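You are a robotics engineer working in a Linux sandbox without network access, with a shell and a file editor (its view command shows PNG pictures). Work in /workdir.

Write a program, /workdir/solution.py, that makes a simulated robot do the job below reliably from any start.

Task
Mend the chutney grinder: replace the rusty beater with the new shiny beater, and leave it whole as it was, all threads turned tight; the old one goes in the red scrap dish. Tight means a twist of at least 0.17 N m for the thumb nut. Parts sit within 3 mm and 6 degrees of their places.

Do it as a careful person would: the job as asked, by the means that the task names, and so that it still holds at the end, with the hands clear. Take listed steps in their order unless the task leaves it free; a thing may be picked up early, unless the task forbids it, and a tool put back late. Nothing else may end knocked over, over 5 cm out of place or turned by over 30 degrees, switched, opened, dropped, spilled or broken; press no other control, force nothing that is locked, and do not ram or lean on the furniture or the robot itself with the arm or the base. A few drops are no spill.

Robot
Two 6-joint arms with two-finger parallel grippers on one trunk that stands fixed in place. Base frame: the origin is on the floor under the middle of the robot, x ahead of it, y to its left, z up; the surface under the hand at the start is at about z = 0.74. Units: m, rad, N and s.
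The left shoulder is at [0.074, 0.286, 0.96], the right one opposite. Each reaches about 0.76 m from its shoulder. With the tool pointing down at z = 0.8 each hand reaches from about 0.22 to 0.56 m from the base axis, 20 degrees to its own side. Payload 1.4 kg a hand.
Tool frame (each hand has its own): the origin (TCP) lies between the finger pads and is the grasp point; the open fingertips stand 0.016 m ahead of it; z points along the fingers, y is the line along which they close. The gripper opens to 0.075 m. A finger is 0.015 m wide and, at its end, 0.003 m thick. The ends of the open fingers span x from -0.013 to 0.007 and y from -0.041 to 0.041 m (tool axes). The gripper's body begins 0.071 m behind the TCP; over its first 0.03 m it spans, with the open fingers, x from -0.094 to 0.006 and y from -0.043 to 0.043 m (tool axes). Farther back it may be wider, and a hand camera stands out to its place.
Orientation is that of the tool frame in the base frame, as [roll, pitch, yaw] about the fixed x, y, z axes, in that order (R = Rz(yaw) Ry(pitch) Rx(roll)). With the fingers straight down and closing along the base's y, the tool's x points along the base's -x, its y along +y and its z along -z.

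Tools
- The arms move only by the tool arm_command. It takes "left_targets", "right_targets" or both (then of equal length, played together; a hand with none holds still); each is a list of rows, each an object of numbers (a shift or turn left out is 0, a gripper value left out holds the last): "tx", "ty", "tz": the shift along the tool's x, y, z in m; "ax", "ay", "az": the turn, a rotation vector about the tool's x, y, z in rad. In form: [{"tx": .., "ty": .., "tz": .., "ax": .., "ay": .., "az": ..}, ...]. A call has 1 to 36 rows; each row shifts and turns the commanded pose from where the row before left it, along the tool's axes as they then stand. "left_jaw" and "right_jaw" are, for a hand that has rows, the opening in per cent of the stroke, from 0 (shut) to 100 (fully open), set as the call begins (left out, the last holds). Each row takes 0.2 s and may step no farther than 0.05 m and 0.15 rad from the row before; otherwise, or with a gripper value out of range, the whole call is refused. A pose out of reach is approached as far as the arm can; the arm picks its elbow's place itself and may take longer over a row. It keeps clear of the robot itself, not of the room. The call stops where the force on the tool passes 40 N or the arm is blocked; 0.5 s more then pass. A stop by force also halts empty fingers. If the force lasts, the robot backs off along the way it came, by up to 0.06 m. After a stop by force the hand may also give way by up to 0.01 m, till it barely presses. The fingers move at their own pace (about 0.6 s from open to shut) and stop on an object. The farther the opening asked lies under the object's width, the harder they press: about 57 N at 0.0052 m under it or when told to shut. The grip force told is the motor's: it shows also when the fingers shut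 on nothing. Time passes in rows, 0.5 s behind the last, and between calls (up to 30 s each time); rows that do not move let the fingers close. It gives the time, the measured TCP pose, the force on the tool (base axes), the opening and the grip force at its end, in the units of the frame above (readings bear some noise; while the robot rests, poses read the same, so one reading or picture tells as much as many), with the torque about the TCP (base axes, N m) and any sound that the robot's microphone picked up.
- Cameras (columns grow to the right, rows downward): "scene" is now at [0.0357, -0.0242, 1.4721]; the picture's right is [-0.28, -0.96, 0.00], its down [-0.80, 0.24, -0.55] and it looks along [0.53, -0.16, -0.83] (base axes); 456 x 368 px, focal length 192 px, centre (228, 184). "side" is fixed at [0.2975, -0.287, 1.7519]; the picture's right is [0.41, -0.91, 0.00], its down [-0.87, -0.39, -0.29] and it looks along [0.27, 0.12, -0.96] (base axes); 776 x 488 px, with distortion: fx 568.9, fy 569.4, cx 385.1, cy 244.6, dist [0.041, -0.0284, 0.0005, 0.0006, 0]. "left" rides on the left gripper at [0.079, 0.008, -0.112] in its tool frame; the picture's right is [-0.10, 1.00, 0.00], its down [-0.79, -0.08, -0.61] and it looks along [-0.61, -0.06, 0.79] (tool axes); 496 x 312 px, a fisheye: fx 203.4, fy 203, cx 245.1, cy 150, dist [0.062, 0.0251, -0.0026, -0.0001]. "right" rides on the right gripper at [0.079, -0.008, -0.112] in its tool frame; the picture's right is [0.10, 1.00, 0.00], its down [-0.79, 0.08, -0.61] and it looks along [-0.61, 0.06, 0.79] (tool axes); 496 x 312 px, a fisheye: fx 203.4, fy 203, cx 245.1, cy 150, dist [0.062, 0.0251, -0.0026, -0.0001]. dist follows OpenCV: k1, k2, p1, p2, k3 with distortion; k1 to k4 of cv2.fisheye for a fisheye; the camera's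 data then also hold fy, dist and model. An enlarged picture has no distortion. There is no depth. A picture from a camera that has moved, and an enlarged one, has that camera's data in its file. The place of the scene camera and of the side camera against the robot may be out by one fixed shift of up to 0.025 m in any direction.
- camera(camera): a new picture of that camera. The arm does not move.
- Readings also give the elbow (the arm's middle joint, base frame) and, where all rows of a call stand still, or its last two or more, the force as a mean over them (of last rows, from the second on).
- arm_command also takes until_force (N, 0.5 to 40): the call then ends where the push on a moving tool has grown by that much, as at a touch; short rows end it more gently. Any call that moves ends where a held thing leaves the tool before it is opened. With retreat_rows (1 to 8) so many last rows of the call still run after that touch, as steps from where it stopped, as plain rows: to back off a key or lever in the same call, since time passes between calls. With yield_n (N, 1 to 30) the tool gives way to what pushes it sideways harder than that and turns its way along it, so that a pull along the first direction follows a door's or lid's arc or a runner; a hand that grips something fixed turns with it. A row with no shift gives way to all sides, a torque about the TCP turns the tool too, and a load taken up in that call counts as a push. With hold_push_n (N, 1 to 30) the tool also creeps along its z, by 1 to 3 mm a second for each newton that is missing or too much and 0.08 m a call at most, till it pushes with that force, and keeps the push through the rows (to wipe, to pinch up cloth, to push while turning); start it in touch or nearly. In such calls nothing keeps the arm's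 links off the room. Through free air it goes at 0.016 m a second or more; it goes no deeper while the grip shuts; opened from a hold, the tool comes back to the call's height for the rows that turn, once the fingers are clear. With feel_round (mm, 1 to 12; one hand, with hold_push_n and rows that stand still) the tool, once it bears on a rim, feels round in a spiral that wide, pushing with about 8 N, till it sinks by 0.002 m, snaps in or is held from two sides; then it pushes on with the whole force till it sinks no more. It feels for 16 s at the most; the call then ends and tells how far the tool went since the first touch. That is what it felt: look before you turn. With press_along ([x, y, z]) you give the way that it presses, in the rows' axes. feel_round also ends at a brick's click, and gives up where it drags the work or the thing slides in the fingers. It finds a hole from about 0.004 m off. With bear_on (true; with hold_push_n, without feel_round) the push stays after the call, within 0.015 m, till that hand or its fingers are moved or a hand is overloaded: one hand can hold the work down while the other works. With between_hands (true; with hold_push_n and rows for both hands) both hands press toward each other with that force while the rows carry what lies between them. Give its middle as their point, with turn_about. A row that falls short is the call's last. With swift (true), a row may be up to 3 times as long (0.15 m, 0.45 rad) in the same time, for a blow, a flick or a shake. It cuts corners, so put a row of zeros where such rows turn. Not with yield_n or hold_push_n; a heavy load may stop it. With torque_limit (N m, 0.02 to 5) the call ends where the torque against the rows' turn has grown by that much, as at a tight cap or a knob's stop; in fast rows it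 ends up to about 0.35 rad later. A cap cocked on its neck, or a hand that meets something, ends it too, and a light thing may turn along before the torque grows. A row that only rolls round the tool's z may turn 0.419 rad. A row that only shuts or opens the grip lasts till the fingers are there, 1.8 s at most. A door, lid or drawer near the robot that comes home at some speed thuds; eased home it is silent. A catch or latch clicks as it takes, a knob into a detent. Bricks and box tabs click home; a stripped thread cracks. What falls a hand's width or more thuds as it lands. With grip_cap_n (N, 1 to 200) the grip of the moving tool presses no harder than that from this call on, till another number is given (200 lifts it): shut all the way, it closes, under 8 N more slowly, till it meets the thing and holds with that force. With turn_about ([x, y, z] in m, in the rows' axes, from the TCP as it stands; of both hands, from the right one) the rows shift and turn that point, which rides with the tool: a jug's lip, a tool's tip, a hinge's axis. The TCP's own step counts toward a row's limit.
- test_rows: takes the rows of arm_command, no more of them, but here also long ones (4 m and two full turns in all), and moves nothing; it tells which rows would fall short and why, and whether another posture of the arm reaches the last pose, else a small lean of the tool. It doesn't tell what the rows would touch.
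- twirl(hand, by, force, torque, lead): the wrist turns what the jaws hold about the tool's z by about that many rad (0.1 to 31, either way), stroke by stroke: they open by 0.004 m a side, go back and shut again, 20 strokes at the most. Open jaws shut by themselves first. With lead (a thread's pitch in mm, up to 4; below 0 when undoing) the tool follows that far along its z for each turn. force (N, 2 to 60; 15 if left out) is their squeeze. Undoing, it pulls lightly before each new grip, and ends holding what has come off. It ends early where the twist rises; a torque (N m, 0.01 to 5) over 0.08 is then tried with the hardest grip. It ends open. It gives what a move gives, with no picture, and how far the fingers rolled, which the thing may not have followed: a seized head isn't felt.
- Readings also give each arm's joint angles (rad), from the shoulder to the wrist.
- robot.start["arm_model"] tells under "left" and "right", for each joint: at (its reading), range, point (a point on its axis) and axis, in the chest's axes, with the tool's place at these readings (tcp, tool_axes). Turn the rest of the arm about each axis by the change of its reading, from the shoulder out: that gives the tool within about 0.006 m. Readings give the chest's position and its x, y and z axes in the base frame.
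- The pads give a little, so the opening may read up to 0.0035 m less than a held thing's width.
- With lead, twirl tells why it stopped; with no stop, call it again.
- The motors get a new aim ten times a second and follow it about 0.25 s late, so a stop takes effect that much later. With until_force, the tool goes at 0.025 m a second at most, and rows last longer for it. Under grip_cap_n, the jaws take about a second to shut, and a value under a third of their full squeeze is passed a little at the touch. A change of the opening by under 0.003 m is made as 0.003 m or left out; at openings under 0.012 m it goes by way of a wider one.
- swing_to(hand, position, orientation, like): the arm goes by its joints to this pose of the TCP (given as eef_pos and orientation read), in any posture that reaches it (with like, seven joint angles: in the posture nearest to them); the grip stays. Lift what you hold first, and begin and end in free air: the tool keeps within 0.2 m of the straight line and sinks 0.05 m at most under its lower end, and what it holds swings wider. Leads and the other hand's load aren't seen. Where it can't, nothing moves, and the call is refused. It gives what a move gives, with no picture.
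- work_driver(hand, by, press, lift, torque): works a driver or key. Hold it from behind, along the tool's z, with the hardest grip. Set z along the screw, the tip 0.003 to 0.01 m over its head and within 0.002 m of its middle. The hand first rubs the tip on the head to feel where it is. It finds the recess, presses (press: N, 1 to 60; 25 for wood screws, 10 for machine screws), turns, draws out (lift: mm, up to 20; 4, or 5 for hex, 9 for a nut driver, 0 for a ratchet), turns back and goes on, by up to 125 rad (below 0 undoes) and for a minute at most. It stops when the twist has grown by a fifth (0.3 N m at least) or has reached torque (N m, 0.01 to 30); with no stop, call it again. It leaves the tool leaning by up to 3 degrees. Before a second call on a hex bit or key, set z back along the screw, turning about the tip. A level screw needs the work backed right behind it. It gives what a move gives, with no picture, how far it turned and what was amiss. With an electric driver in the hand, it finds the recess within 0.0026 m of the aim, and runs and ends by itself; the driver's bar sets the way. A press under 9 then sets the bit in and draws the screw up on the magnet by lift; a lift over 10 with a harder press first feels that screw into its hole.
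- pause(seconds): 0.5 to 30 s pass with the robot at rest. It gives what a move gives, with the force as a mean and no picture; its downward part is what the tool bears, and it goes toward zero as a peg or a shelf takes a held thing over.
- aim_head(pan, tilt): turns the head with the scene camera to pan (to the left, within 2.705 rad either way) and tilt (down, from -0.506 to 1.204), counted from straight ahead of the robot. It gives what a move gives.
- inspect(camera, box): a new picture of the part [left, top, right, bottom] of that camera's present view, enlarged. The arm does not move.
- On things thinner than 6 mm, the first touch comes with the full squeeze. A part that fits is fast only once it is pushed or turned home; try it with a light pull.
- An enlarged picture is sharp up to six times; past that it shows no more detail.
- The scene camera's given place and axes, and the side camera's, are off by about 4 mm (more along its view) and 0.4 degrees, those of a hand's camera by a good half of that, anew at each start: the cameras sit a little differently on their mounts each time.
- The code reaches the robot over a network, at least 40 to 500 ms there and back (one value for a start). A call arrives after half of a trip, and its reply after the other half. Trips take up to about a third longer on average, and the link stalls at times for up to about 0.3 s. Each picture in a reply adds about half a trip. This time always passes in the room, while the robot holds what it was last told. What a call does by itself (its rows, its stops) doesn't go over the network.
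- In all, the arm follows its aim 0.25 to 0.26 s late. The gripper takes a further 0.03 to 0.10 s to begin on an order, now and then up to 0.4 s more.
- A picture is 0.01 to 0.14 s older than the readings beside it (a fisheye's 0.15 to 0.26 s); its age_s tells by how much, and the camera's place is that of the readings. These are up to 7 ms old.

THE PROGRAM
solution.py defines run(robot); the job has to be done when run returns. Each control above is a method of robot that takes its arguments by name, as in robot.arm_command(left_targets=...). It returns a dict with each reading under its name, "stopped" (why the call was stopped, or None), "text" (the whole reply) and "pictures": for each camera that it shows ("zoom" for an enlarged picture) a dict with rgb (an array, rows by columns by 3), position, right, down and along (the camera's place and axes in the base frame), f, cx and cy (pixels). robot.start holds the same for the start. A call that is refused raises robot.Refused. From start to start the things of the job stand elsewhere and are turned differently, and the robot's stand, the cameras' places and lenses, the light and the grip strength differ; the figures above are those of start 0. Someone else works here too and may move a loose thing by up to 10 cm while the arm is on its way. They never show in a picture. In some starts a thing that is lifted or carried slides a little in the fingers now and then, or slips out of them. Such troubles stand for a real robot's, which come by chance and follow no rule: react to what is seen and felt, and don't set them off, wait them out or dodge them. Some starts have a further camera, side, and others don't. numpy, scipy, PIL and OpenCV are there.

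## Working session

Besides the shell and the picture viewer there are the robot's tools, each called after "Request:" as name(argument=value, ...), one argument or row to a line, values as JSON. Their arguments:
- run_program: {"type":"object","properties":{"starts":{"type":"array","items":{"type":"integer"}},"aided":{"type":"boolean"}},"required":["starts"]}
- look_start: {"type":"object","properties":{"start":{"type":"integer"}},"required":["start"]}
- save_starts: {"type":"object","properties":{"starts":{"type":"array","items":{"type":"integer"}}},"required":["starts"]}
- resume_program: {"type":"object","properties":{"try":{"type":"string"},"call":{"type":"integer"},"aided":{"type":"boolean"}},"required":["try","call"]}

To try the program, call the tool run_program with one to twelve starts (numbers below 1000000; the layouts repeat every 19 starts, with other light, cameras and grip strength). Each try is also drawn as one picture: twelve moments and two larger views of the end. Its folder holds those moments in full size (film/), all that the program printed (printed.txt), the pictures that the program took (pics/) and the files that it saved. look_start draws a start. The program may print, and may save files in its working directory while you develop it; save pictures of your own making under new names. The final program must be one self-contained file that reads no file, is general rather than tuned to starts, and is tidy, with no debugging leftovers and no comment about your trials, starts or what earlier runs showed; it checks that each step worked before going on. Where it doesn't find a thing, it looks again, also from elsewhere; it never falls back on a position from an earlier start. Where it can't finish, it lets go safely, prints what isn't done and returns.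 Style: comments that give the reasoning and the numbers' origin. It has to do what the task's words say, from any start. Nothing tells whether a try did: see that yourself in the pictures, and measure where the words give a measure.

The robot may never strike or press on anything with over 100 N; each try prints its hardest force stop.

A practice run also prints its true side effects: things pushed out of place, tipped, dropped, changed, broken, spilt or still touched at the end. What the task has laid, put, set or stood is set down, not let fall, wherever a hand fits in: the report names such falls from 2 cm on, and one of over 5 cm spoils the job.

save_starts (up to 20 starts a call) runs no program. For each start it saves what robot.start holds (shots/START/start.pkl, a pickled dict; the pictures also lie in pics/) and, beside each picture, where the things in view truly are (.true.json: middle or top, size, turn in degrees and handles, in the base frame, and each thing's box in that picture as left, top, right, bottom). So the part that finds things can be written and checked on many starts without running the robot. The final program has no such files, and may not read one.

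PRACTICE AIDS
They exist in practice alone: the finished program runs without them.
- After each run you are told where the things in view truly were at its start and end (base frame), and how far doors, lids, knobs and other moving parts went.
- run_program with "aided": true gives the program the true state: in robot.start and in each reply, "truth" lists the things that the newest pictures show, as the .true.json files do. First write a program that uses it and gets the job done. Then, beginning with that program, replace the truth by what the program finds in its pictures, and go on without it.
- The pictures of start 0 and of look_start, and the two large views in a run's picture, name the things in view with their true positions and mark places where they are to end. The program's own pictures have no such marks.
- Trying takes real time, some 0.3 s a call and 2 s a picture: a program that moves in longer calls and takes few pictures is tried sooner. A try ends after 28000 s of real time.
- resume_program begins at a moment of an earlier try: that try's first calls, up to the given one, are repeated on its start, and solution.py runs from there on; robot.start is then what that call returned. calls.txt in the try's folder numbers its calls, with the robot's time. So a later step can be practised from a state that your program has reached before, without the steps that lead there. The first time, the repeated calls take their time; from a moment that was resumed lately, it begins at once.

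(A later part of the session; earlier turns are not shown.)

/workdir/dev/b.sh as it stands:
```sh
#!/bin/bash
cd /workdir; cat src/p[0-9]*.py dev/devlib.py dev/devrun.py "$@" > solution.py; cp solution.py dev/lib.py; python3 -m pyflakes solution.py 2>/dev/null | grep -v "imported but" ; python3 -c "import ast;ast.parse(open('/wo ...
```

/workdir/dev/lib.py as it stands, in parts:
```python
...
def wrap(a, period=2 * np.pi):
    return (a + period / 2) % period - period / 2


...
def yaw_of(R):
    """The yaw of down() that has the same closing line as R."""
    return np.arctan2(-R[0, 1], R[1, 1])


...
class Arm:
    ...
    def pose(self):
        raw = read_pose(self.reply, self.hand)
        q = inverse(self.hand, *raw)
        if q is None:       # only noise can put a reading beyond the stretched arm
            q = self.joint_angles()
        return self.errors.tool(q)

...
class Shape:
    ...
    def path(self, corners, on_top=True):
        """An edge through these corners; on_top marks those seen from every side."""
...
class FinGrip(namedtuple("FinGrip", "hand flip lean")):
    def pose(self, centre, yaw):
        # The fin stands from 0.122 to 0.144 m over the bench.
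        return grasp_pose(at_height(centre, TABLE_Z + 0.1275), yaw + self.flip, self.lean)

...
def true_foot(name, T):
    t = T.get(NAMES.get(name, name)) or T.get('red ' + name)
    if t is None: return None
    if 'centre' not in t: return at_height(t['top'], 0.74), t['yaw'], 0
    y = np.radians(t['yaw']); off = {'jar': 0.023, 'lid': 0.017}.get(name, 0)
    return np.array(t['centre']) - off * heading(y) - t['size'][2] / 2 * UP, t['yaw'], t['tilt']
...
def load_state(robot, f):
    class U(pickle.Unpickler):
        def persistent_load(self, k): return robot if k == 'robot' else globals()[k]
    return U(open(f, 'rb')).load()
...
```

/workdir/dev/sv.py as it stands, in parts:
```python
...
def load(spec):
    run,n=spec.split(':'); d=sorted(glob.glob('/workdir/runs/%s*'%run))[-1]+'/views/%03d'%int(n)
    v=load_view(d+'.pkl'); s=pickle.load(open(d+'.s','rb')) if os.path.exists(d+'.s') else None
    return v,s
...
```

Request:
run_program(
  starts=[19,20,21,22,23,24,25,26,27,28,29,37],
  aided=false,
)

```text
start 19: the program ran to its end; ended at 875 s after 434 calls; force stops 0; side effects: none; picture: runs/044_start19/film.png
truly, at the start (base frame, m): chutney jar middle [0.44, -0.092, 0.795], turned -46.0 degrees; shiny beater middle [0.64, -0.272, 0.749], turned -55.0 degrees; thumb nut middle [0.423, -0.076, 0.827], turned -46.0 degrees; chutney jar lid middle [0.435, -0.088, 0.864], turned -46.0 degrees; rusty beater middle [0.423, -0.076, 0.799], turned -46.0 degrees; scrap dish top [0.666, -0.438, 0.744], turned 180.0 degrees; pressing disc middle [0.378, 0.262, 0.769], turned -90.0 degrees; red gift box right inner wall middle [0.443, 0.468, 0.741], turned to 0.0 degrees (shut 90.0, open 0.0); red gift box right front ear middle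 [0.354, 0.555, 0.741], turned to -0.0 degrees (shut 90.0, open 0.0); red gift box right wall top middle [0.443, 0.505, 0.741], turned to 0.0 degrees (shut 90.0, open 0.0); pierced cup middle [0.473, 0.262, 0.773], turned -90.0 degrees; red gift box right outer wall middle [0.443, 0.542, 0.741], turned to -0.0 degrees (shut 90.0, open 0.0); brass tray middle [0.448, -0.433, 0.748], turned -90.0 degrees; filter lid middle [0.373, 0.162, 0.753], turned -90.0 degrees; red gift box front wall middle [0.353, 0.665, 0.741], turned to 0.0 degrees (shut 90.0, open 0.0); filter pot middle [0.473, 0.157, 0.775], turned -90.0 degrees
truly, at the end (base frame, m): chutney jar middle [0.441, -0.097, 0.795], turned -47.0 degrees; shiny beater middle [0.425, -0.08, 0.799], turned 134.0 degrees; sealing collar middle [0.425, -0.08, 0.813], turned -62.0 degrees; thumb nut middle [0.425, -0.08, 0.827], turned 11.0 degrees; chutney jar lid middle [0.437, -0.092, 0.864], turned -47.0 degrees; rusty beater middle [0.668, -0.437, 0.753], turned 76.0 degrees; scrap dish top [0.666, -0.438, 0.744], turned 180.0 degrees; pressing disc middle [0.378, 0.262, 0.769], turned -90.0 degrees; filter lid middle [0.373, 0.162, 0.753], turned -90.0 degrees; pierced cup middle [0.473, 0.262, 0.773], turned -90.0 degrees; brass tray middle [0.448, -0.433, 0.748], turned -90.0 degrees; filter pot middle [0.473, 0.157, 0.775], turned -90.0 degrees; red gift box right inner wall middle [0.443, 0.468, 0.741], turned to 0.0 degrees (shut 90.0, open 0.0); red gift box right wall top middle [0.443, 0.505, 0.741], turned to 0.0 degrees (shut 90.0, open 0.0); red gift box right front ear middle [0.354, 0.555, 0.741], turned to -0.0 degrees (shut 90.0, open 0.0); red gift box right outer wall middle [0.443, 0.542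, 0.741], turned to -0.0 degrees (shut 90.0, open 0.0)
truly, parts that move: red gift box right inner wall turns from 90 (shut) to 0 (open) degrees: 0 at the start, 0 to 0 on the way, 0 at the end; red gift box right front ear turns from 90 (shut) to 0 (open) degrees: -0 at the start, -0 to -0 on the way, -0 at the end; red gift box right wall top turns from 90 (shut) to 0 (open) degrees: 0 at the start, 0 to 0 on the way, 0 at the end; red gift box right outer wall turns from 90 (shut) to 0 (open) degrees: -0 at the start, -0 to -0 on the way, -0 at the end; red gift box front wall turns from 90 (shut) to 0 (open) degrees: 0 at the start, 0 to 0 on the way, 0 at the end; red gift box right back ear turns from 90 (shut) to 0 (open) degrees: 0 at the start, 0 to 0 on the way, 0 at the end
The grinder has its new beater and is shut again; the rusty beater lies in the scrap dish.

start 20: the program ran to its end; ended at 938 s after 431 calls; force stops 0; side effects: none; picture: runs/044_start20/film.png
truly, at the start (base frame, m): chutney jar middle [0.365, -0.115, 0.795], turned -127.0 degrees; shiny beater middle [0.643, -0.143, 0.749], turned 112.0 degrees; thumb nut middle [0.379, -0.097, 0.827], turned -127.0 degrees; chutney jar lid middle [0.369, -0.11, 0.864], turned -127.0 degrees; rusty beater middle [0.379, -0.097, 0.799], turned -127.0 degrees; scrap dish top [0.798, -0.351, 0.744], turned -158.0 degrees; brass tray middle [0.448, -0.383, 0.748], turned -90.0 degrees; filter lid middle [0.373, 0.212, 0.753], turned -90.0 degrees; filter pot middle [0.473, 0.207, 0.775], turned -90.0 degrees; pressing disc middle [0.378, 0.312, 0.769], turned -90.0 degrees; pierced cup middle [0.473, 0.312, 0.773], turned -90.0 degrees
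truly, at the end (base frame, m): chutney jar middle [0.365, -0.114, 0.795], turned -129.0 degrees; shiny beater middle [0.38, -0.096, 0.799], turned -128.0 degrees; sealing collar middle [0.38, -0.096, 0.813], turned -146.0 degrees; thumb nut middle [0.38, -0.096, 0.827], turned -53.0 degrees; chutney jar lid middle [0.369, -0.109, 0.864], turned -128.0 degrees; rusty beater middle [0.796, -0.35, 0.753], turned 76.0 degrees; scrap dish top [0.798, -0.351, 0.744], turned -158.0 degrees; pressing disc middle [0.378, 0.312, 0.769], turned -90.0 degrees; filter lid middle [0.373, 0.212, 0.753], turned -90.0 degrees; pierced cup middle [0.473, 0.312, 0.773], turned -90.0 degrees; brass tray middle [0.448, -0.383, 0.748], turned -90.0 degrees; filter pot middle [0.473, 0.207, 0.775], turned -90.0 degrees; red gift box right inner wall middle [0.443, 0.518, 0.741], turned to 0.0 degrees (shut 90.0, open 0.0); red gift box right wall top middle [0.443, 0.555, 0.741], turned to 0.0 degrees (shut 90.0, open 0.0); red gift box right front ear middle [0.354, 0.605, 0.741], turned to -0.0 degrees (shut 90.0, open 0.0); red gift box right outer wall middle [0.443, 0.592, 0.741], turned to -0.0 degrees (shut 90.0, open 0.0)
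truly, parts that move: red gift box right inner wall turns from 90 (shut) to 0 (open) degrees: 0 at the start, 0 to 0 on the way, 0 at the end; red gift box right wall top turns from 90 (shut) to 0 (open) degrees: 0 at the start, 0 to 0 on the way, 0 at the end; red gift box right front ear turns from 90 (shut) to 0 (open) degrees: -0 at the start, -0 to -0 on the way, -0 at the end; red gift box right outer wall turns from 90 (shut) to 0 (open) degrees: -0 at the start, -0 to -0 on the way, -0 at the end
The grinder has its new beater and is shut again; the rusty beater lies in the scrap dish.

start 21: the program ran to its end; ended at 939 s after 466 calls; force stops 0; side effects: none; picture: runs/044_start21/film.png
truly, at the start (base frame, m): chutney jar middle [0.485, 0.068, 0.795], turned -97.0 degrees; shiny beater middle [0.628, 0.016, 0.749], turned -153.0 degrees; thumb nut middle [0.488, 0.091, 0.827], turned -97.0 degrees; chutney jar lid middle [0.486, 0.074, 0.864], turned -97.0 degrees; rusty beater middle [0.488, 0.091, 0.799], turned -97.0 degrees; scrap dish top [0.772, -0.342, 0.744], turned -100.0 degrees; filter lid middle [0.423, 0.262, 0.753], turned -90.0 degrees; filter pot middle [0.523, 0.257, 0.775], turned -90.0 degrees; pressing disc middle [0.428, 0.362, 0.769], turned -90.0 degrees; pierced cup middle [0.523, 0.362, 0.773], turned -90.0 degrees; brass tray middle [0.498, -0.333, 0.748], turned -90.0 degrees
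truly, at the end (base frame, m): chutney jar middle [0.482, 0.065, 0.795], turned -97.0 degrees; shiny beater middle [0.485, 0.088, 0.799], turned -97.0 degrees; sealing collar middle [0.486, 0.088, 0.813], turned -119.0 degrees; thumb nut middle [0.485, 0.088, 0.827], turned -7.0 degrees; chutney jar lid middle [0.483, 0.071, 0.864], turned -97.0 degrees; rusty beater middle [0.777, -0.344, 0.753], turned 86.0 degrees; scrap dish top [0.772, -0.342, 0.744], turned -100.0 degrees; pressing disc middle [0.428, 0.362, 0.769], turned -90.0 degrees; filter lid middle [0.423, 0.262, 0.753], turned -90.0 degrees; brass tray middle [0.498, -0.333, 0.748], turned -90.0 degrees; pierced cup middle [0.523, 0.362, 0.773], turned -90.0 degrees; filter pot middle [0.523, 0.257, 0.775], turned -90.0 degrees; red gift box right inner wall middle [0.493, 0.568, 0.741], turned to 0.0 degrees (shut 90.0, open 0.0); red gift box right wall top middle [0.493, 0.605, 0.741], turned to 0.0 degrees (shut 90.0, open 0.0)
truly, parts that move: red gift box right inner wall turns from 90 (shut) to 0 (open) degrees: 0 at the start, 0 to 0 on the way, 0 at the end; red gift box right wall top turns from 90 (shut) to 0 (open) degrees: 0 at the start, 0 to 0 on the way, 0 at the end; red gift box right outer wall turns from 90 (shut) to 0 (open) degrees: -0 at the start, -0 to -0 on the way, -0 at the end; red gift box right front ear turns from 90 (shut) to 0 (open) degrees: -0 at the start, -0 to -0 on the way, -0 at the end
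The grinder has its new beater and is shut again; the rusty beater lies in the scrap dish.

start 22: the program ran to its end; ended at 1065 s after 494 calls; force stops 0; side effects: none; picture: runs/044_start22/film.png
truly, at the start (base frame, m): chutney jar middle [0.502, 0.072, 0.795], turned -72.0 degrees; shiny beater middle [0.59, -0.095, 0.749], turned -92.0 degrees; thumb nut middle [0.495, 0.094, 0.827], turned -72.0 degrees; chutney jar lid middle [0.5, 0.078, 0.864], turned -72.0 degrees; rusty beater middle [0.495, 0.094, 0.799], turned -72.0 degrees; scrap dish top [0.733, -0.332, 0.744], turned 17.0 degrees; filter lid middle [0.373, 0.262, 0.753], turned -90.0 degrees; filter pot middle [0.473, 0.257, 0.775], turned -90.0 degrees; pressing disc middle [0.378, 0.362, 0.769], turned -90.0 degrees; brass tray middle [0.448, -0.333, 0.748], turned -90.0 degrees; pierced cup middle [0.473, 0.362, 0.773], turned -90.0 degrees
truly, at the end (base frame, m): chutney jar middle [0.497, 0.071, 0.795], turned -74.0 degrees; shiny beater middle [0.491, 0.094, 0.799], turned 107.0 degrees; sealing collar middle [0.491, 0.094, 0.813], turned -68.0 degrees; thumb nut middle [0.49, 0.093, 0.827], turned 14.0 degrees; chutney jar lid middle [0.496, 0.077, 0.864], turned -72.0 degrees; rusty beater middle [0.74, -0.331, 0.753], turned 87.0 degrees; scrap dish top [0.733, -0.332, 0.744], turned 17.0 degrees; pressing disc middle [0.378, 0.362, 0.769], turned -90.0 degrees; filter lid middle [0.373, 0.262, 0.753], turned -90.0 degrees; filter pot middle [0.473, 0.257, 0.775], turned -90.0 degrees; pierced cup middle [0.473, 0.362, 0.773], turned -90.0 degrees; brass tray middle [0.448, -0.333, 0.748], turned -90.0 degrees; red gift box right inner wall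 middle [0.443, 0.568, 0.741], turned to 0.0 degrees (shut 90.0, open 0.0); red gift box right wall top middle [0.443, 0.605, 0.741], turned to 0.0 degrees (shut 90.0, open 0.0); red gift box right front ear middle [0.354, 0.655, 0.741], turned to -0.0 degrees (shut 90.0, open 0.0)
truly, parts that move: red gift box right inner wall turns from 90 (shut) to 0 (open) degrees: 0 at the start, 0 to 0 on the way, 0 at the end; red gift box right wall top turns from 90 (shut) to 0 (open) degrees: 0 at the start, 0 to 0 on the way, 0 at the end; red gift box right front ear turns from 90 (shut) to 0 (open) degrees: -0 at the start, -0 to -0 on the way, -0 at the end; red gift box right outer wall turns from 90 (shut) to 0 (open) degrees: -0 at the start, -0 to -0 on the way, -0 at the end
The grinder has its new beater and is shut again; the rusty beater lies in the scrap dish.

start 23: the program ran to its end; ended at 960 s after 512 calls; force stops 0; side effects: none; picture: runs/044_start23/film.png
truly, at the start (base frame, m): chutney jar middle [0.486, 0.043, 0.795], turned -110.0 degrees; shiny beater middle [0.602, -0.151, 0.749], turned 86.0 degrees; thumb nut middle [0.494, 0.064, 0.827], turned -110.0 degrees; chutney jar lid middle [0.488, 0.048, 0.864], turned -110.0 degrees; rusty beater middle [0.494, 0.064, 0.799], turned -110.0 degrees; scrap dish top [0.714, -0.282, 0.744], turned 40.0 degrees; pressing disc middle [0.328, 0.362, 0.769], turned -90.0 degrees; pierced cup middle [0.423, 0.362, 0.773], turned -90.0 degrees; red gift box right inner wall middle [0.393, 0.568, 0.741], turned to 0.0 degrees (shut 90.0, open 0.0); filter lid middle [0.323, 0.262, 0.753], turned -90.0 degrees; red gift box right wall top middle [0.393, 0.605, 0.741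], turned to 0.0 degrees (shut 90.0, open 0.0); red gift box right front ear middle [0.304, 0.655, 0.741], turned to -0.0 degrees (shut 90.0, open 0.0); brass tray middle [0.398, -0.333, 0.748], turned -90.0 degrees; filter pot middle [0.423, 0.257, 0.775], turned -90.0 degrees; red gift box right outer wall middle [0.393, 0.642, 0.741], turned to -0.0 degrees (shut 90.0, open 0.0); red gift box right back ear middle [0.482, 0.655, 0.741], turned to 0.0 degrees (shut 90.0, open 0.0)
truly, at the end (base frame, m): chutney jar middle [0.486, 0.041, 0.795], turned -110.0 degrees; shiny beater middle [0.494, 0.064, 0.799], turned -109.0 degrees; sealing collar middle [0.494, 0.063, 0.813], turned -104.0 degrees; thumb nut middle [0.494, 0.063, 0.827], turned -25.0 degrees; chutney jar lid middle [0.488, 0.047, 0.864], turned -110.0 degrees; rusty beater middle [0.725, -0.279, 0.753], turned 92.0 degrees; scrap dish top [0.715, -0.282, 0.744], turned 40.0 degrees; pressing disc middle [0.328, 0.362, 0.769], turned -90.0 degrees; filter lid middle [0.323, 0.262, 0.753], turned -90.0 degrees; pierced cup middle [0.423, 0.362, 0.773], turned -90.0 degrees; filter pot middle [0.423, 0.257, 0.775], turned -90.0 degrees; brass tray middle [0.398, -0.333, 0.748], turned -90.0 degrees; red gift box right inner wall middle [0.393, 0.568, 0.741], turned to 0.0 degrees (shut 90.0, open 0.0); red gift box right wall top middle [0.393, 0.605, 0.741], turned to 0.0 degrees (shut 90.0, open 0.0); napkin middle [0.632, 0.313, 0.758], its own corners [[0.551, 0.354, 0.741], [0.606, 0.26, 0.741], [0.758, 0.276, 0.741], [0.608, 0.364, 0.747]], 20% lying open; red gift box right front ear middle [0.304, 0.655, 0.741], turned to -0.0 degrees (shut 90.0, open 0.0)
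truly, parts that move: red gift box right inner wall turns from 90 (shut) to 0 (open) degrees: 0 at the start, 0 to 0 on the way, 0 at the end; red gift box right wall top turns from 90 (shut) to 0 (open) degrees: 0 at the start, 0 to 0 on the way, 0 at the end; red gift box right front ear turns from 90 (shut) to 0 (open) degrees: -0 at the start, -0 to -0 on the way, -0 at the end; red gift box right outer wall turns from 90 (shut) to 0 (open) degrees: -0 at the start, -0 to -0 on the way, -0 at the end; red gift box right back ear turns from 90 (shut) to 0 (open) degrees: 0 at the start, 0 to 0 on the way, 0 at the end
The grinder has its new beater and is shut again; the rusty beater lies in the scrap dish.

start 24: the program ran to its end; ended at 851 s after 442 calls; force stops 0; side effects: none; picture: runs/044_start24/film.png
truly, at the start (base frame, m): chutney jar middle [0.395, -0.019, 0.795], turned -72.0 degrees; shiny beater middle [0.578, -0.137, 0.749], turned -78.0 degrees; sealing collar middle [0.388, 0.003, 0.813], turned -72.0 degrees; thumb nut middle [0.388, 0.003, 0.827], turned -72.0 degrees; chutney jar lid middle [0.393, -0.013, 0.864], turned -72.0 degrees; rusty beater middle [0.388, 0.003, 0.799], turned -72.0 degrees; scrap dish top [0.612, -0.295, 0.744], turned -92.0 degrees; brass tray middle [0.398, -0.333, 0.748], turned -90.0 degrees; filter lid middle [0.323, 0.262, 0.753], turned -90.0 degrees; filter pot middle [0.423, 0.257, 0.775], turned -90.0 degrees; pressing disc middle [0.328, 0.362, 0.769], turned -90.0 degrees; pierced cup middle [0.423, 0.362, 0.773], turned -90.0 degrees; red scrap dish middle [0.612, -0.295, 0.751], turned -92.0 degrees
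truly, at the end (base frame, m): chutney jar middle [0.396, -0.022, 0.795], turned -73.0 degrees; shiny beater middle [0.389, -0.001, 0.799], turned 107.0 degrees; sealing collar middle [0.389, 0.0, 0.813], turned -76.0 degrees; thumb nut middle [0.389, 0.0, 0.827], turned 15.0 degrees; chutney jar lid middle [0.394, -0.016, 0.864], turned -73.0 degrees; rusty beater middle [0.612, -0.293, 0.753], turned 91.0 degrees; scrap dish top [0.612, -0.295, 0.744], turned -92.0 degrees; pressing disc middle [0.328, 0.362, 0.769], turned -90.0 degrees; filter lid middle [0.323, 0.262, 0.753], turned -90.0 degrees; filter pot middle [0.423, 0.257, 0.775], turned -90.0 degrees; pierced cup middle [0.423, 0.362, 0.773], turned -90.0 degrees; brass tray middle [0.398, -0.333, 0.748], turned -90.0 degrees; red gift box right inner wall middle [0.393, 0.568, 0.741], turned to 0.0 degrees (shut 90.0, open 0.0); red gift box right wall top middle [0.393, 0.605, 0.741], turned to 0.0 degrees (shut 90.0, open 0.0); red scrap dish middle [0.612, -0.295, 0.751], turned -92.0 degrees; napkin middle [0.632, 0.313, 0.758], its own corners [[0.551, 0.354, 0.741], [0.606, 0.26, 0.741], [0.758, 0.276, 0.741], [0.608, 0.364, 0.747]], 20% lying open
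truly, parts that move: red gift box right inner wall turns from 90 (shut) to 0 (open) degrees: 0 at the start, 0 to 0 on the way, 0 at the end; red gift box right wall top turns from 90 (shut) to 0 (open) degrees: 0 at the start, 0 to 0 on the way, 0 at the end; red gift box right front ear turns from 90 (shut) to 0 (open) degrees: -0 at the start, -0 to -0 on the way, -0 at the end
The grinder has its new beater and is shut again; the rusty beater lies in the scrap dish.

start 25: the program ran to its end; ended at 851 s after 455 calls; force stops 0; side effects: none; picture: runs/044_start25/film.png
truly, at the start (base frame, m): chutney jar middle [0.409, -0.047, 0.795], turned -72.0 degrees; shiny beater middle [0.629, -0.151, 0.749], turned -149.0 degrees; sealing collar middle [0.402, -0.025, 0.813], turned -72.0 degrees; thumb nut middle [0.402, -0.025, 0.827], turned -72.0 degrees; chutney jar lid middle [0.407, -0.041, 0.864], turned -72.0 degrees; rusty beater middle [0.402, -0.025, 0.799], turned -72.0 degrees; scrap dish top [0.712, -0.321, 0.744], turned 12.0 degrees; pressing disc middle [0.378, 0.362, 0.769], turned -90.0 degrees; pierced cup middle [0.473, 0.362, 0.773], turned -90.0 degrees; filter lid middle [0.373, 0.262, 0.753], turned -90.0 degrees; red gift box right inner wall middle [0.443, 0.568, 0.741], turned to 0.0 degrees (shut 90.0, open 0.0); filter pot middle [0.473, 0.257, 0.775], turned -90.0 degrees; brass tray middle [0.448, -0.333, 0.748], turned -90.0 degrees; red gift box right wall top middle [0.443, 0.605, 0.741], turned to 0.0 degrees (shut 90.0, open 0.0); red gift box right front ear middle [0.354, 0.655, 0.741], turned to -0.0 degrees (shut 90.0, open 0.0); red gift box right outer wall middle [0.443, 0.642, 0.741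], turned to -0.0 degrees (shut 90.0, open 0.0)
truly, at the end (base frame, m): chutney jar middle [0.409, -0.053, 0.795], turned -73.0 degrees; shiny beater middle [0.402, -0.031, 0.799], turned 107.0 degrees; sealing collar middle [0.403, -0.031, 0.813], turned -5.0 degrees; thumb nut middle [0.403, -0.031, 0.827], turned 14.0 degrees; chutney jar lid middle [0.408, -0.047, 0.864], turned -73.0 degrees; rusty beater middle [0.715, -0.319, 0.753], turned 88.0 degrees; scrap dish top [0.712, -0.321, 0.744], turned 12.0 degrees; pressing disc middle [0.378, 0.362, 0.769], turned -90.0 degrees; filter lid middle [0.373, 0.262, 0.753], turned -90.0 degrees; pierced cup middle [0.473, 0.362, 0.773], turned -90.0 degrees; filter pot middle [0.473, 0.257, 0.775], turned -90.0 degrees; brass tray middle [0.448, -0.333, 0.748], turned -90.0 degrees; red gift box right inner wall middle [0.443, 0.568, 0.741], turned to 0.0 degrees (shut 90.0, open 0.0); red gift box right wall top middle [0.443, 0.605, 0.741], turned to 0.0 degrees (shut 90.0, open 0.0); red gift box right front ear middle [0.354, 0.655, 0.741], turned to -0.0 degrees (shut 90.0, open 0.0)
truly, parts that move: red gift box right inner wall turns from 90 (shut) to 0 (open) degrees: 0 at the start, 0 to 0 on the way, 0 at the end; red gift box right wall top turns from 90 (shut) to 0 (open) degrees: 0 at the start, 0 to 0 on the way, 0 at the end; red gift box right front ear turns from 90 (shut) to 0 (open) degrees: -0 at the start, -0 to -0 on the way, -0 at the end; red gift box right outer wall turns from 90 (shut) to 0 (open) degrees: -0 at the start, -0 to -0 on the way, -0 at the end
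The grinder has its new beater and is shut again; the rusty beater lies in the scrap dish.

start 26: the program ran to its end; ended at 837 s after 438 calls; force stops 0; side effects: none; picture: runs/044_start26/film.png
truly, at the start (base frame, m): chutney jar middle [0.436, 0.049, 0.795], turned -81.0 degrees; shiny beater middle [0.624, -0.203, 0.749], turned 135.0 degrees; sealing collar middle [0.433, 0.072, 0.813], turned -81.0 degrees; thumb nut middle [0.433, 0.072, 0.827], turned -81.0 degrees; chutney jar lid middle [0.435, 0.055, 0.864], turned -81.0 degrees; rusty beater middle [0.433, 0.072, 0.799], turned -81.0 degrees; scrap dish top [0.683, -0.388, 0.744], turned -86.0 degrees; filter lid middle [0.323, 0.262, 0.753], turned -90.0 degrees; filter pot middle [0.423, 0.257, 0.775], turned -90.0 degrees; pressing disc middle [0.328, 0.362, 0.769], turned -90.0 degrees; brass tray middle [0.398, -0.333, 0.748], turned -90.0 degrees; pierced cup middle [0.423, 0.362, 0.773], turned -90.0 degrees; napkin middle [0.632, 0.313, 0.758], its own corners [[0.551, 0.354, 0.741], [0.606, 0.26, 0.741], [0.758, 0.276, 0.741], [0.608, 0.364, 0.747]], 20% lying open
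truly, at the end (base frame, m): chutney jar middle [0.436, 0.045, 0.795], turned -86.0 degrees; shiny beater middle [0.435, 0.068, 0.799], turned -80.0 degrees; sealing collar middle [0.435, 0.067, 0.813], turned -83.0 degrees; thumb nut middle [0.434, 0.068, 0.827], turned 0.0 degrees; chutney jar lid middle [0.437, 0.051, 0.864], turned -81.0 degrees; rusty beater middle [0.685, -0.387, 0.753], turned 82.0 degrees; scrap dish top [0.683, -0.388, 0.744], turned -86.0 degrees; pressing disc middle [0.328, 0.362, 0.769], turned -90.0 degrees; filter lid middle [0.323, 0.262, 0.753], turned -90.0 degrees; pierced cup middle [0.423, 0.362, 0.773], turned -90.0 degrees; filter pot middle [0.423, 0.257, 0.775], turned -90.0 degrees; brass tray middle [0.398, -0.333, 0.748], turned -90.0 degrees; red gift box right inner wall middle [0.393, 0.568, 0.741], turned to 0.0 degrees (shut 90.0, open 0.0); red gift box right wall top middle [0.393, 0.605, 0.741], turned to 0.0 degrees (shut 90.0, open 0.0); red gift box right front ear middle [0.304, 0.655, 0.741], turned to -0.0 degrees (shut 90.0, open 0.0); napkin middle [0.632, 0.313, 0.758], its own corners [[0.551, 0.354, 0.741], [0.606, 0.26, 0.741], [0.758, 0.276, 0.741], [0.608, 0.364, 0.747]], 20% lying open
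truly, parts that move: red gift box right inner wall turns from 90 (shut) to 0 (open) degrees: 0 at the start, 0 to 0 on the way, 0 at the end; red gift box right wall top turns from 90 (shut) to 0 (open) degrees: 0 at the start, 0 to 0 on the way, 0 at the end; red gift box right front ear turns from 90 (shut) to 0 (open) degrees: -0 at the start, -0 to -0 on the way, -0 at the end; red gift box right outer wall turns from 90 (shut) to 0 (open) degrees: -0 at the start, -0 to -0 on the way, -0 at the end
The grinder has its new beater and is shut again; the rusty beater lies in the scrap dish.

start 27: the program ran to its end; ended at 841 s after 440 calls; force stops 0; side effects: none; picture: runs/044_start27/film.png
truly, at the start (base frame, m): chutney jar middle [0.377, -0.038, 0.795], turned -83.0 degrees; shiny beater middle [0.583, -0.154, 0.749], turned -32.0 degrees; sealing collar middle [0.374, -0.015, 0.813], turned -83.0 degrees; thumb nut middle [0.374, -0.015, 0.827], turned -83.0 degrees; chutney jar lid middle [0.376, -0.032, 0.864], turned -83.0 degrees; rusty beater middle [0.374, -0.015, 0.799], turned -83.0 degrees; scrap dish top [0.643, -0.34, 0.744], turned 139.0 degrees; brass tray middle [0.398, -0.333, 0.748], turned -90.0 degrees; filter lid middle [0.323, 0.262, 0.753], turned -90.0 degrees; filter pot middle [0.423, 0.257, 0.775], turned -90.0 degrees; pressing disc middle [0.328, 0.362, 0.769], turned -90.0 degrees; pierced cup middle [0.423, 0.362, 0.773], turned -90.0 degrees; red scrap dish middle [0.643, -0.34, 0.751], turned 139.0 degrees
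truly, at the end (base frame, m): chutney jar middle [0.379, -0.038, 0.795], turned -83.0 degrees; shiny beater middle [0.376, -0.015, 0.799], turned 98.0 degrees; sealing collar middle [0.376, -0.015, 0.813], turned -94.0 degrees; thumb nut middle [0.376, -0.015, 0.827], turned 8.0 degrees; chutney jar lid middle [0.378, -0.032, 0.864], turned -83.0 degrees; rusty beater middle [0.645, -0.341, 0.753], turned 88.0 degrees; scrap dish top [0.643, -0.34, 0.744], turned 139.0 degrees; pressing disc middle [0.328, 0.362, 0.769], turned -90.0 degrees; filter lid middle [0.323, 0.262, 0.753], turned -90.0 degrees; filter pot middle [0.423, 0.257, 0.775], turned -90.0 degrees; pierced cup middle [0.423, 0.362, 0.773], turned -90.0 degrees; brass tray middle [0.398, -0.333, 0.748], turned -90.0 degrees; red gift box right inner wall middle [0.393, 0.568, 0.741], turned to 0.0 degrees (shut 90.0, open 0.0); red gift box right wall top middle [0.393, 0.605, 0.741], turned to 0.0 degrees (shut 90.0, open 0.0); napkin middle [0.632, 0.313, 0.758], its own corners [[0.551, 0.354, 0.741], [0.606, 0.26, 0.741], [0.758, 0.276, 0.741], [0.608, 0.364, 0.747]], 20% lying open; red gift box right front ear middle [0.304, 0.655, 0.741], turned to -0.0 degrees (shut 90.0, open 0.0)
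truly, parts that move: red gift box right inner wall turns from 90 (shut) to 0 (open) degrees: 0 at the start, 0 to 0 on the way, 0 at the end; red gift box right wall top turns from 90 (shut) to 0 (open) degrees: 0 at the start, 0 to 0 on the way, 0 at the end; red gift box right front ear turns from 90 (shut) to 0 (open) degrees: -0 at the start, -0 to -0 on the way, -0 at the end
The grinder has its new beater and is shut again; the rusty beater lies in the scrap dish.

start 28: the program ran to its end; ended at 957 s after 477 calls; force stops 0; side effects: none; picture: runs/044_start28/film.png
truly, at the start (base frame, m): chutney jar middle [0.411, -0.027, 0.795], turned -22.0 degrees; shiny beater middle [0.643, -0.168, 0.749], turned 109.0 degrees; sealing collar middle [0.39, -0.018, 0.813], turned -22.0 degrees; thumb nut middle [0.39, -0.018, 0.827], turned -22.0 degrees; chutney jar lid middle [0.406, -0.025, 0.864], turned -22.0 degrees; rusty beater middle [0.39, -0.018, 0.799], turned -22.0 degrees; scrap dish top [0.746, -0.33, 0.744], turned -19.0 degrees; pressing disc middle [0.378, 0.362, 0.769], turned -90.0 degrees; pierced cup middle [0.473, 0.362, 0.773], turned -90.0 degrees; filter lid middle [0.373, 0.262, 0.753], turned -90.0 degrees; red gift box right inner wall middle [0.443, 0.568, 0.741], turned to 0.0 degrees (shut 90.0, open 0.0); brass tray middle [0.448, -0.333, 0.748], turned -90.0 degrees; filter pot middle [0.473, 0.257, 0.775], turned -90.0 degrees; red gift box right front ear middle [0.354, 0.655, 0.741], turned to -0.0 degrees (shut 90.0, open 0.0); red gift box right wall top middle [0.443, 0.605, 0.741], turned to 0.0 degrees (shut 90.0, open 0.0); red gift box right outer wall middle [0.443, 0.642, 0.741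], turned to -0.0 degrees (shut 90.0, open 0.0)
truly, at the end (base frame, m): chutney jar middle [0.41, -0.032, 0.795], turned -27.0 degrees; shiny beater middle [0.39, -0.021, 0.799], turned -26.0 degrees; sealing collar middle [0.39, -0.021, 0.813], turned -44.0 degrees; thumb nut middle [0.39, -0.022, 0.827], turned 63.0 degrees; chutney jar lid middle [0.405, -0.029, 0.864], turned -27.0 degrees; rusty beater middle [0.75, -0.328, 0.753], turned 88.0 degrees; scrap dish top [0.746, -0.33, 0.744], turned -19.0 degrees; pressing disc middle [0.378, 0.362, 0.769], turned -90.0 degrees; filter lid middle [0.373, 0.262, 0.753], turned -90.0 degrees; brass tray middle [0.448, -0.333, 0.748], turned -90.0 degrees; filter pot middle [0.473, 0.257, 0.775], turned -90.0 degrees; pierced cup middle [0.473, 0.362, 0.773], turned -90.0 degrees; red gift box right inner wall middle [0.443, 0.568, 0.741], turned to 0.0 degrees (shut 90.0, open 0.0); red gift box right wall top middle [0.443, 0.605, 0.741], turned to 0.0 degrees (shut 90.0, open 0.0); red gift box right front ear middle [0.354, 0.655, 0.741], turned to -0.0 degrees (shut 90.0, open 0.0)
truly, parts that move: red gift box right inner wall turns from 90 (shut) to 0 (open) degrees: 0 at the start, 0 to 0 on the way, 0 at the end; red gift box right front ear turns from 90 (shut) to 0 (open) degrees: -0 at the start, -0 to -0 on the way, -0 at the end; red gift box right wall top turns from 90 (shut) to 0 (open) degrees: 0 at the start, 0 to 0 on the way, 0 at the end; red gift box right outer wall turns from 90 (shut) to 0 (open) degrees: -0 at the start, -0 to -0 on the way, -0 at the end
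The grinder has its new beater and is shut again; the rusty beater lies in the scrap dish.

start 29: the program ran to its end; ended at 894 s after 430 calls; force stops 0; side effects: none; picture: runs/044_start29/film.png
truly, at the start (base frame, m): chutney jar middle [0.413, 0.067, 0.795], turned -123.0 degrees; shiny beater middle [0.646, -0.256, 0.749], turned -96.0 degrees; sealing collar middle [0.425, 0.086, 0.813], turned -123.0 degrees; thumb nut middle [0.425, 0.086, 0.827], turned -123.0 degrees; chutney jar lid middle [0.416, 0.072, 0.864], turned -123.0 degrees; rusty beater middle [0.425, 0.086, 0.799], turned -123.0 degrees; scrap dish top [0.684, -0.372, 0.744], turned -79.0 degrees; filter lid middle [0.323, 0.262, 0.753], turned -90.0 degrees; filter pot middle [0.423, 0.257, 0.775], turned -90.0 degrees; brass tray middle [0.398, -0.333, 0.748], turned -90.0 degrees; pressing disc middle [0.328, 0.362, 0.769], turned -90.0 degrees; pierced cup middle [0.423, 0.362, 0.773], turned -90.0 degrees; napkin middle [0.632, 0.313, 0.758], its own corners [[0.551, 0.354, 0.741], [0.606, 0.26, 0.741], [0.758, 0.276, 0.741], [0.608, 0.364, 0.747]], 20% lying open
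truly, at the end (base frame, m): chutney jar middle [0.414, 0.062, 0.795], turned -125.0 degrees; shiny beater middle [0.427, 0.08, 0.799], turned 56.0 degrees; sealing collar middle [0.428, 0.08, 0.813], turned -73.0 degrees; thumb nut middle [0.427, 0.081, 0.827], turned -36.0 degrees; chutney jar lid middle [0.418, 0.067, 0.864], turned -124.0 degrees; rusty beater middle [0.688, -0.371, 0.753], turned 83.0 degrees; scrap dish top [0.684, -0.373, 0.744], turned -79.0 degrees; pressing disc middle [0.328, 0.362, 0.769], turned -90.0 degrees; filter lid middle [0.323, 0.262, 0.753], turned -90.0 degrees; pierced cup middle [0.423, 0.362, 0.773], turned -90.0 degrees; filter pot middle [0.423, 0.257, 0.775], turned -90.0 degrees; brass tray middle [0.398, -0.333, 0.748], turned -90.0 degrees; red gift box right inner wall middle [0.393, 0.568, 0.741], turned to 0.0 degrees (shut 90.0, open 0.0); red gift box right wall top middle [0.393, 0.605, 0.741], turned to 0.0 degrees (shut 90.0, open 0.0); napkin middle [0.632, 0.313, 0.758], its own corners [[0.551, 0.354, 0.741], [0.606, 0.26, 0.741], [0.758, 0.276, 0.741], [0.608, 0.364, 0.747]], 20% lying open; red gift box right front ear middle [0.304, 0.655, 0.741], turned to -0.0 degrees (shut 90.0, open 0.0)
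truly, parts that move: red gift box right inner wall turns from 90 (shut) to 0 (open) degrees: 0 at the start, 0 to 0 on the way, 0 at the end; red gift box right wall top turns from 90 (shut) to 0 (open) degrees: 0 at the start, 0 to 0 on the way, 0 at the end; red gift box right front ear turns from 90 (shut) to 0 (open) degrees: -0 at the start, -0 to -0 on the way, -0 at the end; red gift box right outer wall turns from 90 (shut) to 0 (open) degrees: -0 at the start, -0 to -0 on the way, -0 at the end
The grinder has its new beater and is shut again; the rusty beater lies in the scrap dish.

start 37: the program ran to its end; ended at 924 s after 490 calls; force stops 0; side effects: none; picture: runs/044_start37/film.png
truly, at the start (base frame, m): chutney jar middle [0.518, 0.094, 0.795], turned -79.0 degrees; shiny beater middle [0.757, -0.155, 0.749], turned -160.0 degrees; thumb nut middle [0.513, 0.117, 0.827], turned -79.0 degrees; chutney jar lid middle [0.517, 0.1, 0.864], turned -79.0 degrees; rusty beater middle [0.513, 0.117, 0.799], turned -79.0 degrees; scrap dish top [0.791, -0.342, 0.744], turned 41.0 degrees; pressing disc middle [0.428, 0.362, 0.769], turned -90.0 degrees; red gift box right front ear middle [0.404, 0.655, 0.741], turned to -0.0 degrees (shut 90.0, open 0.0); filter lid middle [0.423, 0.262, 0.753], turned -90.0 degrees; red gift box right inner wall middle [0.493, 0.568, 0.741], turned to 0.0 degrees (shut 90.0, open 0.0); pierced cup middle [0.523, 0.362, 0.773], turned -90.0 degrees; red gift box right wall top middle [0.493, 0.605, 0.741], turned to 0.0 degrees (shut 90.0, open 0.0); red gift box right outer wall middle [0.493, 0.642, 0.741], turned to -0.0 degrees (shut 90.0, open 0.0); filter pot middle [0.523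, 0.257, 0.775], turned -90.0 degrees; red gift box front wall middle [0.403, 0.765, 0.741], turned to 0.0 degrees (shut 90.0, open 0.0); brass tray middle [0.498, -0.333, 0.748], turned -90.0 degrees
truly, at the end (base frame, m): chutney jar middle [0.517, 0.09, 0.795], turned -80.0 degrees; shiny beater middle [0.513, 0.114, 0.799], turned 101.0 degrees; sealing collar middle [0.513, 0.113, 0.813], turned -80.0 degrees; thumb nut middle [0.513, 0.113, 0.827], turned 6.0 degrees; chutney jar lid middle [0.516, 0.096, 0.864], turned -80.0 degrees; rusty beater middle [0.791, -0.339, 0.753], turned 84.0 degrees; scrap dish top [0.791, -0.342, 0.744], turned 41.0 degrees; pressing disc middle [0.428, 0.362, 0.769], turned -90.0 degrees; filter lid middle [0.423, 0.262, 0.753], turned -90.0 degrees; brass tray middle [0.498, -0.333, 0.748], turned -90.0 degrees; pierced cup middle [0.523, 0.362, 0.773], turned -90.0 degrees; filter pot middle [0.523, 0.257, 0.775], turned -90.0 degrees; red gift box right inner wall middle [0.493, 0.568, 0.741], turned to 0.0 degrees (shut 90.0, open 0.0)
truly, parts that move: red gift box right front ear turns from 90 (shut) to 0 (open) degrees: -0 at the start, -0 to -0 on the way, -0 at the end; red gift box right inner wall turns from 90 (shut) to 0 (open) degrees: 0 at the start, 0 to 0 on the way, 0 at the end; red gift box right wall top turns from 90 (shut) to 0 (open) degrees: 0 at the start, 0 to 0 on the way, 0 at the end; red gift box right outer wall turns from 90 (shut) to 0 (open) degrees: -0 at the start, -0 to -0 on the way, -0 at the end; red gift box front wall turns from 90 (shut) to 0 (open) degrees: 0 at the start, 0 to 0 on the way, 0 at the end
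The grinder has its new beater and is shut again; the rusty beater lies in the scrap dish.
```

```bash
cd /workdir; ls runs/044_start22/pics | head -8; cat runs/044_start22/pics/$(ls runs/044_start22/pics | grep json | head -1); for d in runs/044*; do echo $d $(ls $d/pics/*.png | wc -l) $(grep -c swing_to $d/calls.txt); done
```

```text
000_left.json
000_left.png
000_right.json
000_right.png
000_scene.json
000_scene.png
000_side.json
000_side.png
{"position": [0.2154, 0.1657, 1.1165], "right": [0.1028, 0.9947, 0.0031], "down": [0.7836, -0.0829, 0.6157], "along": [0.6127, -0.0609, -0.788], "f": 203.4, "cx": 245.1, "cy": 150.0, "fy": 203.0, "dist": [0.062, 0.0251, -0.0026, -0.0001], "model": "fisheye", "age_s": 0.181}runs/044_start19 74 43
runs/044_start20 73 41
runs/044_start21 77 48
runs/044_start22 82 55
runs/044_start23 87 57
runs/044_start24 73 42
runs/044_start25 76 45
runs/044_start26 72 41
runs/044_start27 74 42
runs/044_start28 76 45
runs/044_start29 72 42
runs/044_start37 80 52
```

View /workdir/runs/044_start22/film.png

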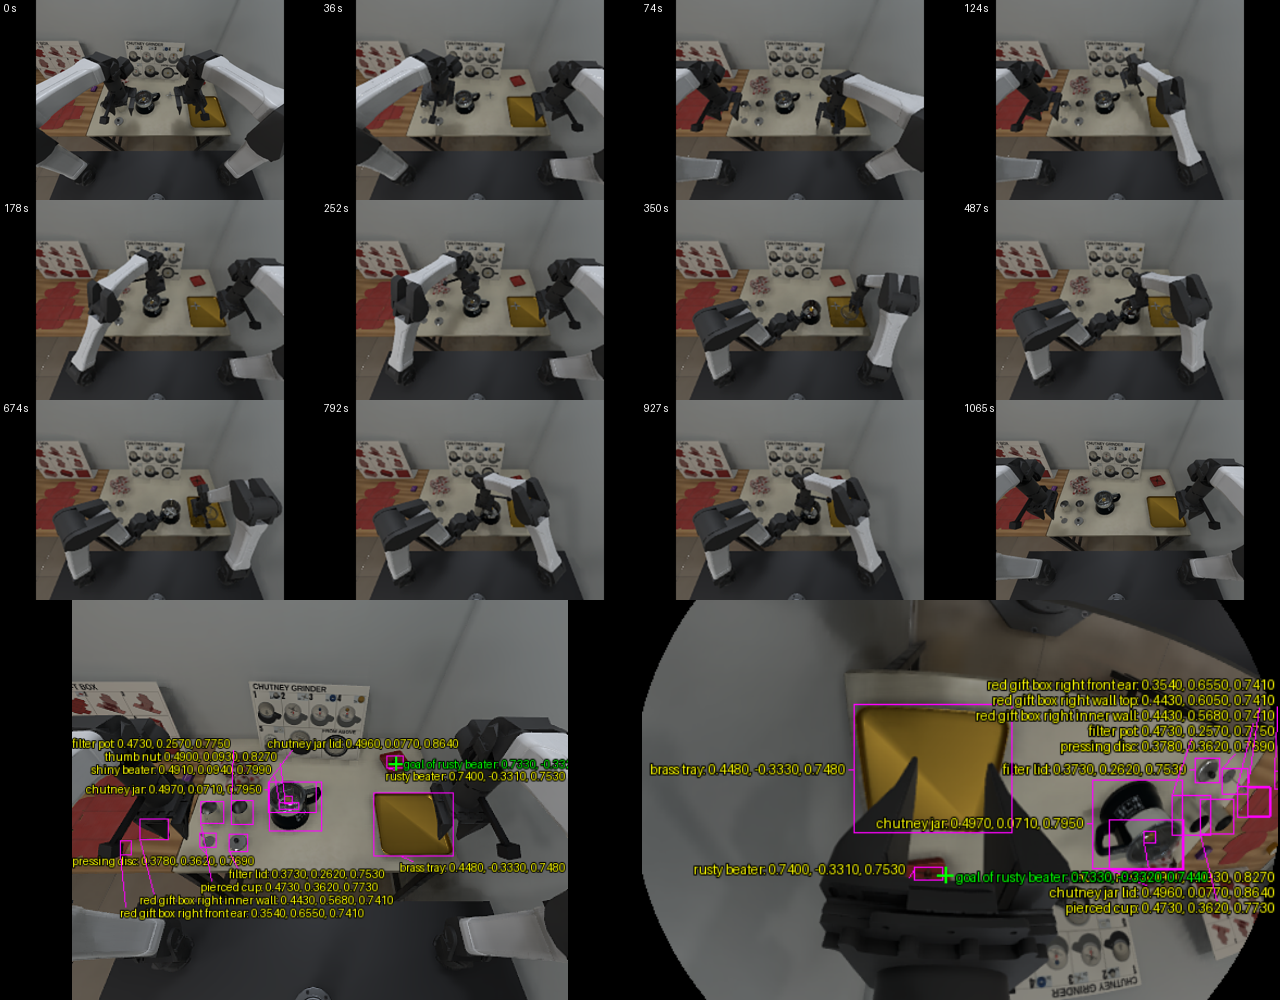

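```bash
cd /workdir && dev/b.sh && cat > /tmp/y.py <<'E'
import sys,glob,re; sys.path.insert(0,'/workdir/dev')
from lib import *
for d in sorted(glob.glob('runs/043*')):
    # true jar yaw by step
    tj={}
    for f in sorted(glob.glob(d+'/views/*.pkl')):
        v=pickle.load(open(f,'rb'))
        if 'chutney jar' in v['truth']: tj[v['num']]=true_foot('jar',v['truth'])
    first={};step=0
    for l in open(d+'/out.txt'):
        if l.startswith('STEP'): step=int(l.split()[1])
        if l.startswith('  view') and int(l.split()[1]) in tj: first.setdefault(step,int(l.split()[1]))
    o=[]
    for i in (4,5,6,8,10,12,13):
        t,_,j=load_state(None,d+'/state_%02d.pkl'%i)
        j.left.reply=j.right.reply
        p,R=j.left.pose()
        n=first.get(i)
        o.append('%d: L%.1f J%.1f T%s'%(i,np.degrees(wrap(yaw_of(R)+np.pi)),np.degrees(j.bench.jar.at.yaw),tj[n][1] if n else '-'))
    print(d[-7:],' | '.join(o))
E
python3 /tmp/y.py
```

```text
start10 4: L134.5 J134.0 T134.0 | 5: L134.5 J134.0 T134.0 | 6: L135.0 J134.0 T135.0 | 8: L135.0 J134.0 T135.0 | 10: L135.0 J134.0 T135.0 | 12: L135.0 J134.0 T136.0 | 13: L135.0 J135.3 T136.0
start11 4: L134.1 J134.1 T134.0 | 5: L133.9 J134.1 T134.0 | 6: L133.9 J134.1 T134.0 | 8: L134.1 J134.1 T135.0 | 10: L134.1 J134.1 T135.0 | 12: L133.8 J134.1 T134.0 | 13: L133.8 J134.0 T134.0
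start12 4: L134.1 J134.1 T134.0 | 5: L134.2 J134.1 T135.0 | 6: L134.6 J134.1 T136.0 | 8: L134.6 J134.1 T136.0 | 10: L134.5 J134.1 T136.0 | 12: L134.6 J134.1 T137.0 | 13: L134.5 J136.7 T137.0
start13 4: L133.4 J133.3 T133.0 | 5: L133.6 J133.3 T134.0 | 6: L134.1 J133.3 T135.0 | 8: L134.2 J133.3 T135.0 | 10: L134.1 J133.3 T135.0 | 12: L134.3 J133.3 T135.0 | 13: L134.3 J133.4 T135.0
start14 4: L132.4 J133.8 T133.0 | 5: L132.5 J133.8 T134.0 | 6: L133.0 J133.8 T135.0 | 8: L133.0 J133.8 T135.0 | 10: L132.9 J133.8 T135.0 | 12: L133.1 J133.8 T135.0 | 13: L133.1 J136.1 T135.0
start15 4: L135.2 J134.7 T135.0 | 5: L135.4 J134.7 T135.0 | 6: L136.3 J134.7 T137.0 | 8: L136.1 J134.7 T137.0 | 10: L136.0 J134.7 T137.0 | 12: L135.8 J134.7 T136.0 | 13: L135.8 J132.7 T136.0
start16 4: L134.2 J133.8 T134.0 | 5: L134.3 J133.8 T135.0 | 6: L135.6 J133.8 T137.0 | 8: L135.5 J133.8 T137.0 | 10: L135.4 J133.8 T137.0 | 12: L135.4 J133.8 T137.0 | 13: L135.4 J135.7 T137.0
start17 4: L132.4 J133.8 T133.0 | 5: L132.3 J133.8 T133.0 | 6: L132.3 J133.8 T133.0 | 8: L132.3 J133.8 T133.0 | 10: L132.3 J133.8 T133.0 | 12: L132.2 J133.8 T133.0 | 13: L132.1 J134.1 T133.0
_start6 4: L133.6 J133.7 T133.0 | 5: L133.8 J133.7 T134.0 | 6: L134.5 J133.7 T135.0 | 8: L134.5 J133.7 T135.0 | 10: L134.3 J133.7 T135.0 | 12: L133.9 J133.7 T134.0 | 13: L133.8 J135.1 T134.0
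_start7 4: L136.2 J135.3 T135.0 | 5: L136.2 J135.3 T135.0 | 6: L136.7 J135.3 T137.0 | 8: L136.7 J135.3 T137.0 | 10: L136.6 J135.3 T137.0 | 12: L136.8 J135.3 T137.0 | 13: L136.9 J135.0 T137.0
_start8 4: L136.8 J135.7 T135.0 | 5: L136.9 J135.7 T136.0 | 6: L137.3 J135.7 T137.0 | 8: L137.3 J135.7 T137.0 | 10: L137.2 J135.7 T137.0 | 12: L137.0 J135.7 T137.0 | 13: L136.9 J135.7 T137.0
_start9 4: L133.9 J134.5 T134.0 | 5: L134.1 J134.5 T134.0 | 6: L134.8 J134.5 T136.0 | 8: L134.8 J134.5 T136.0 | 10: L134.8 J134.5 T136.0 | 12: L134.6 J134.5 T135.0 | 13: L134.6 J136.2 T135.0
```

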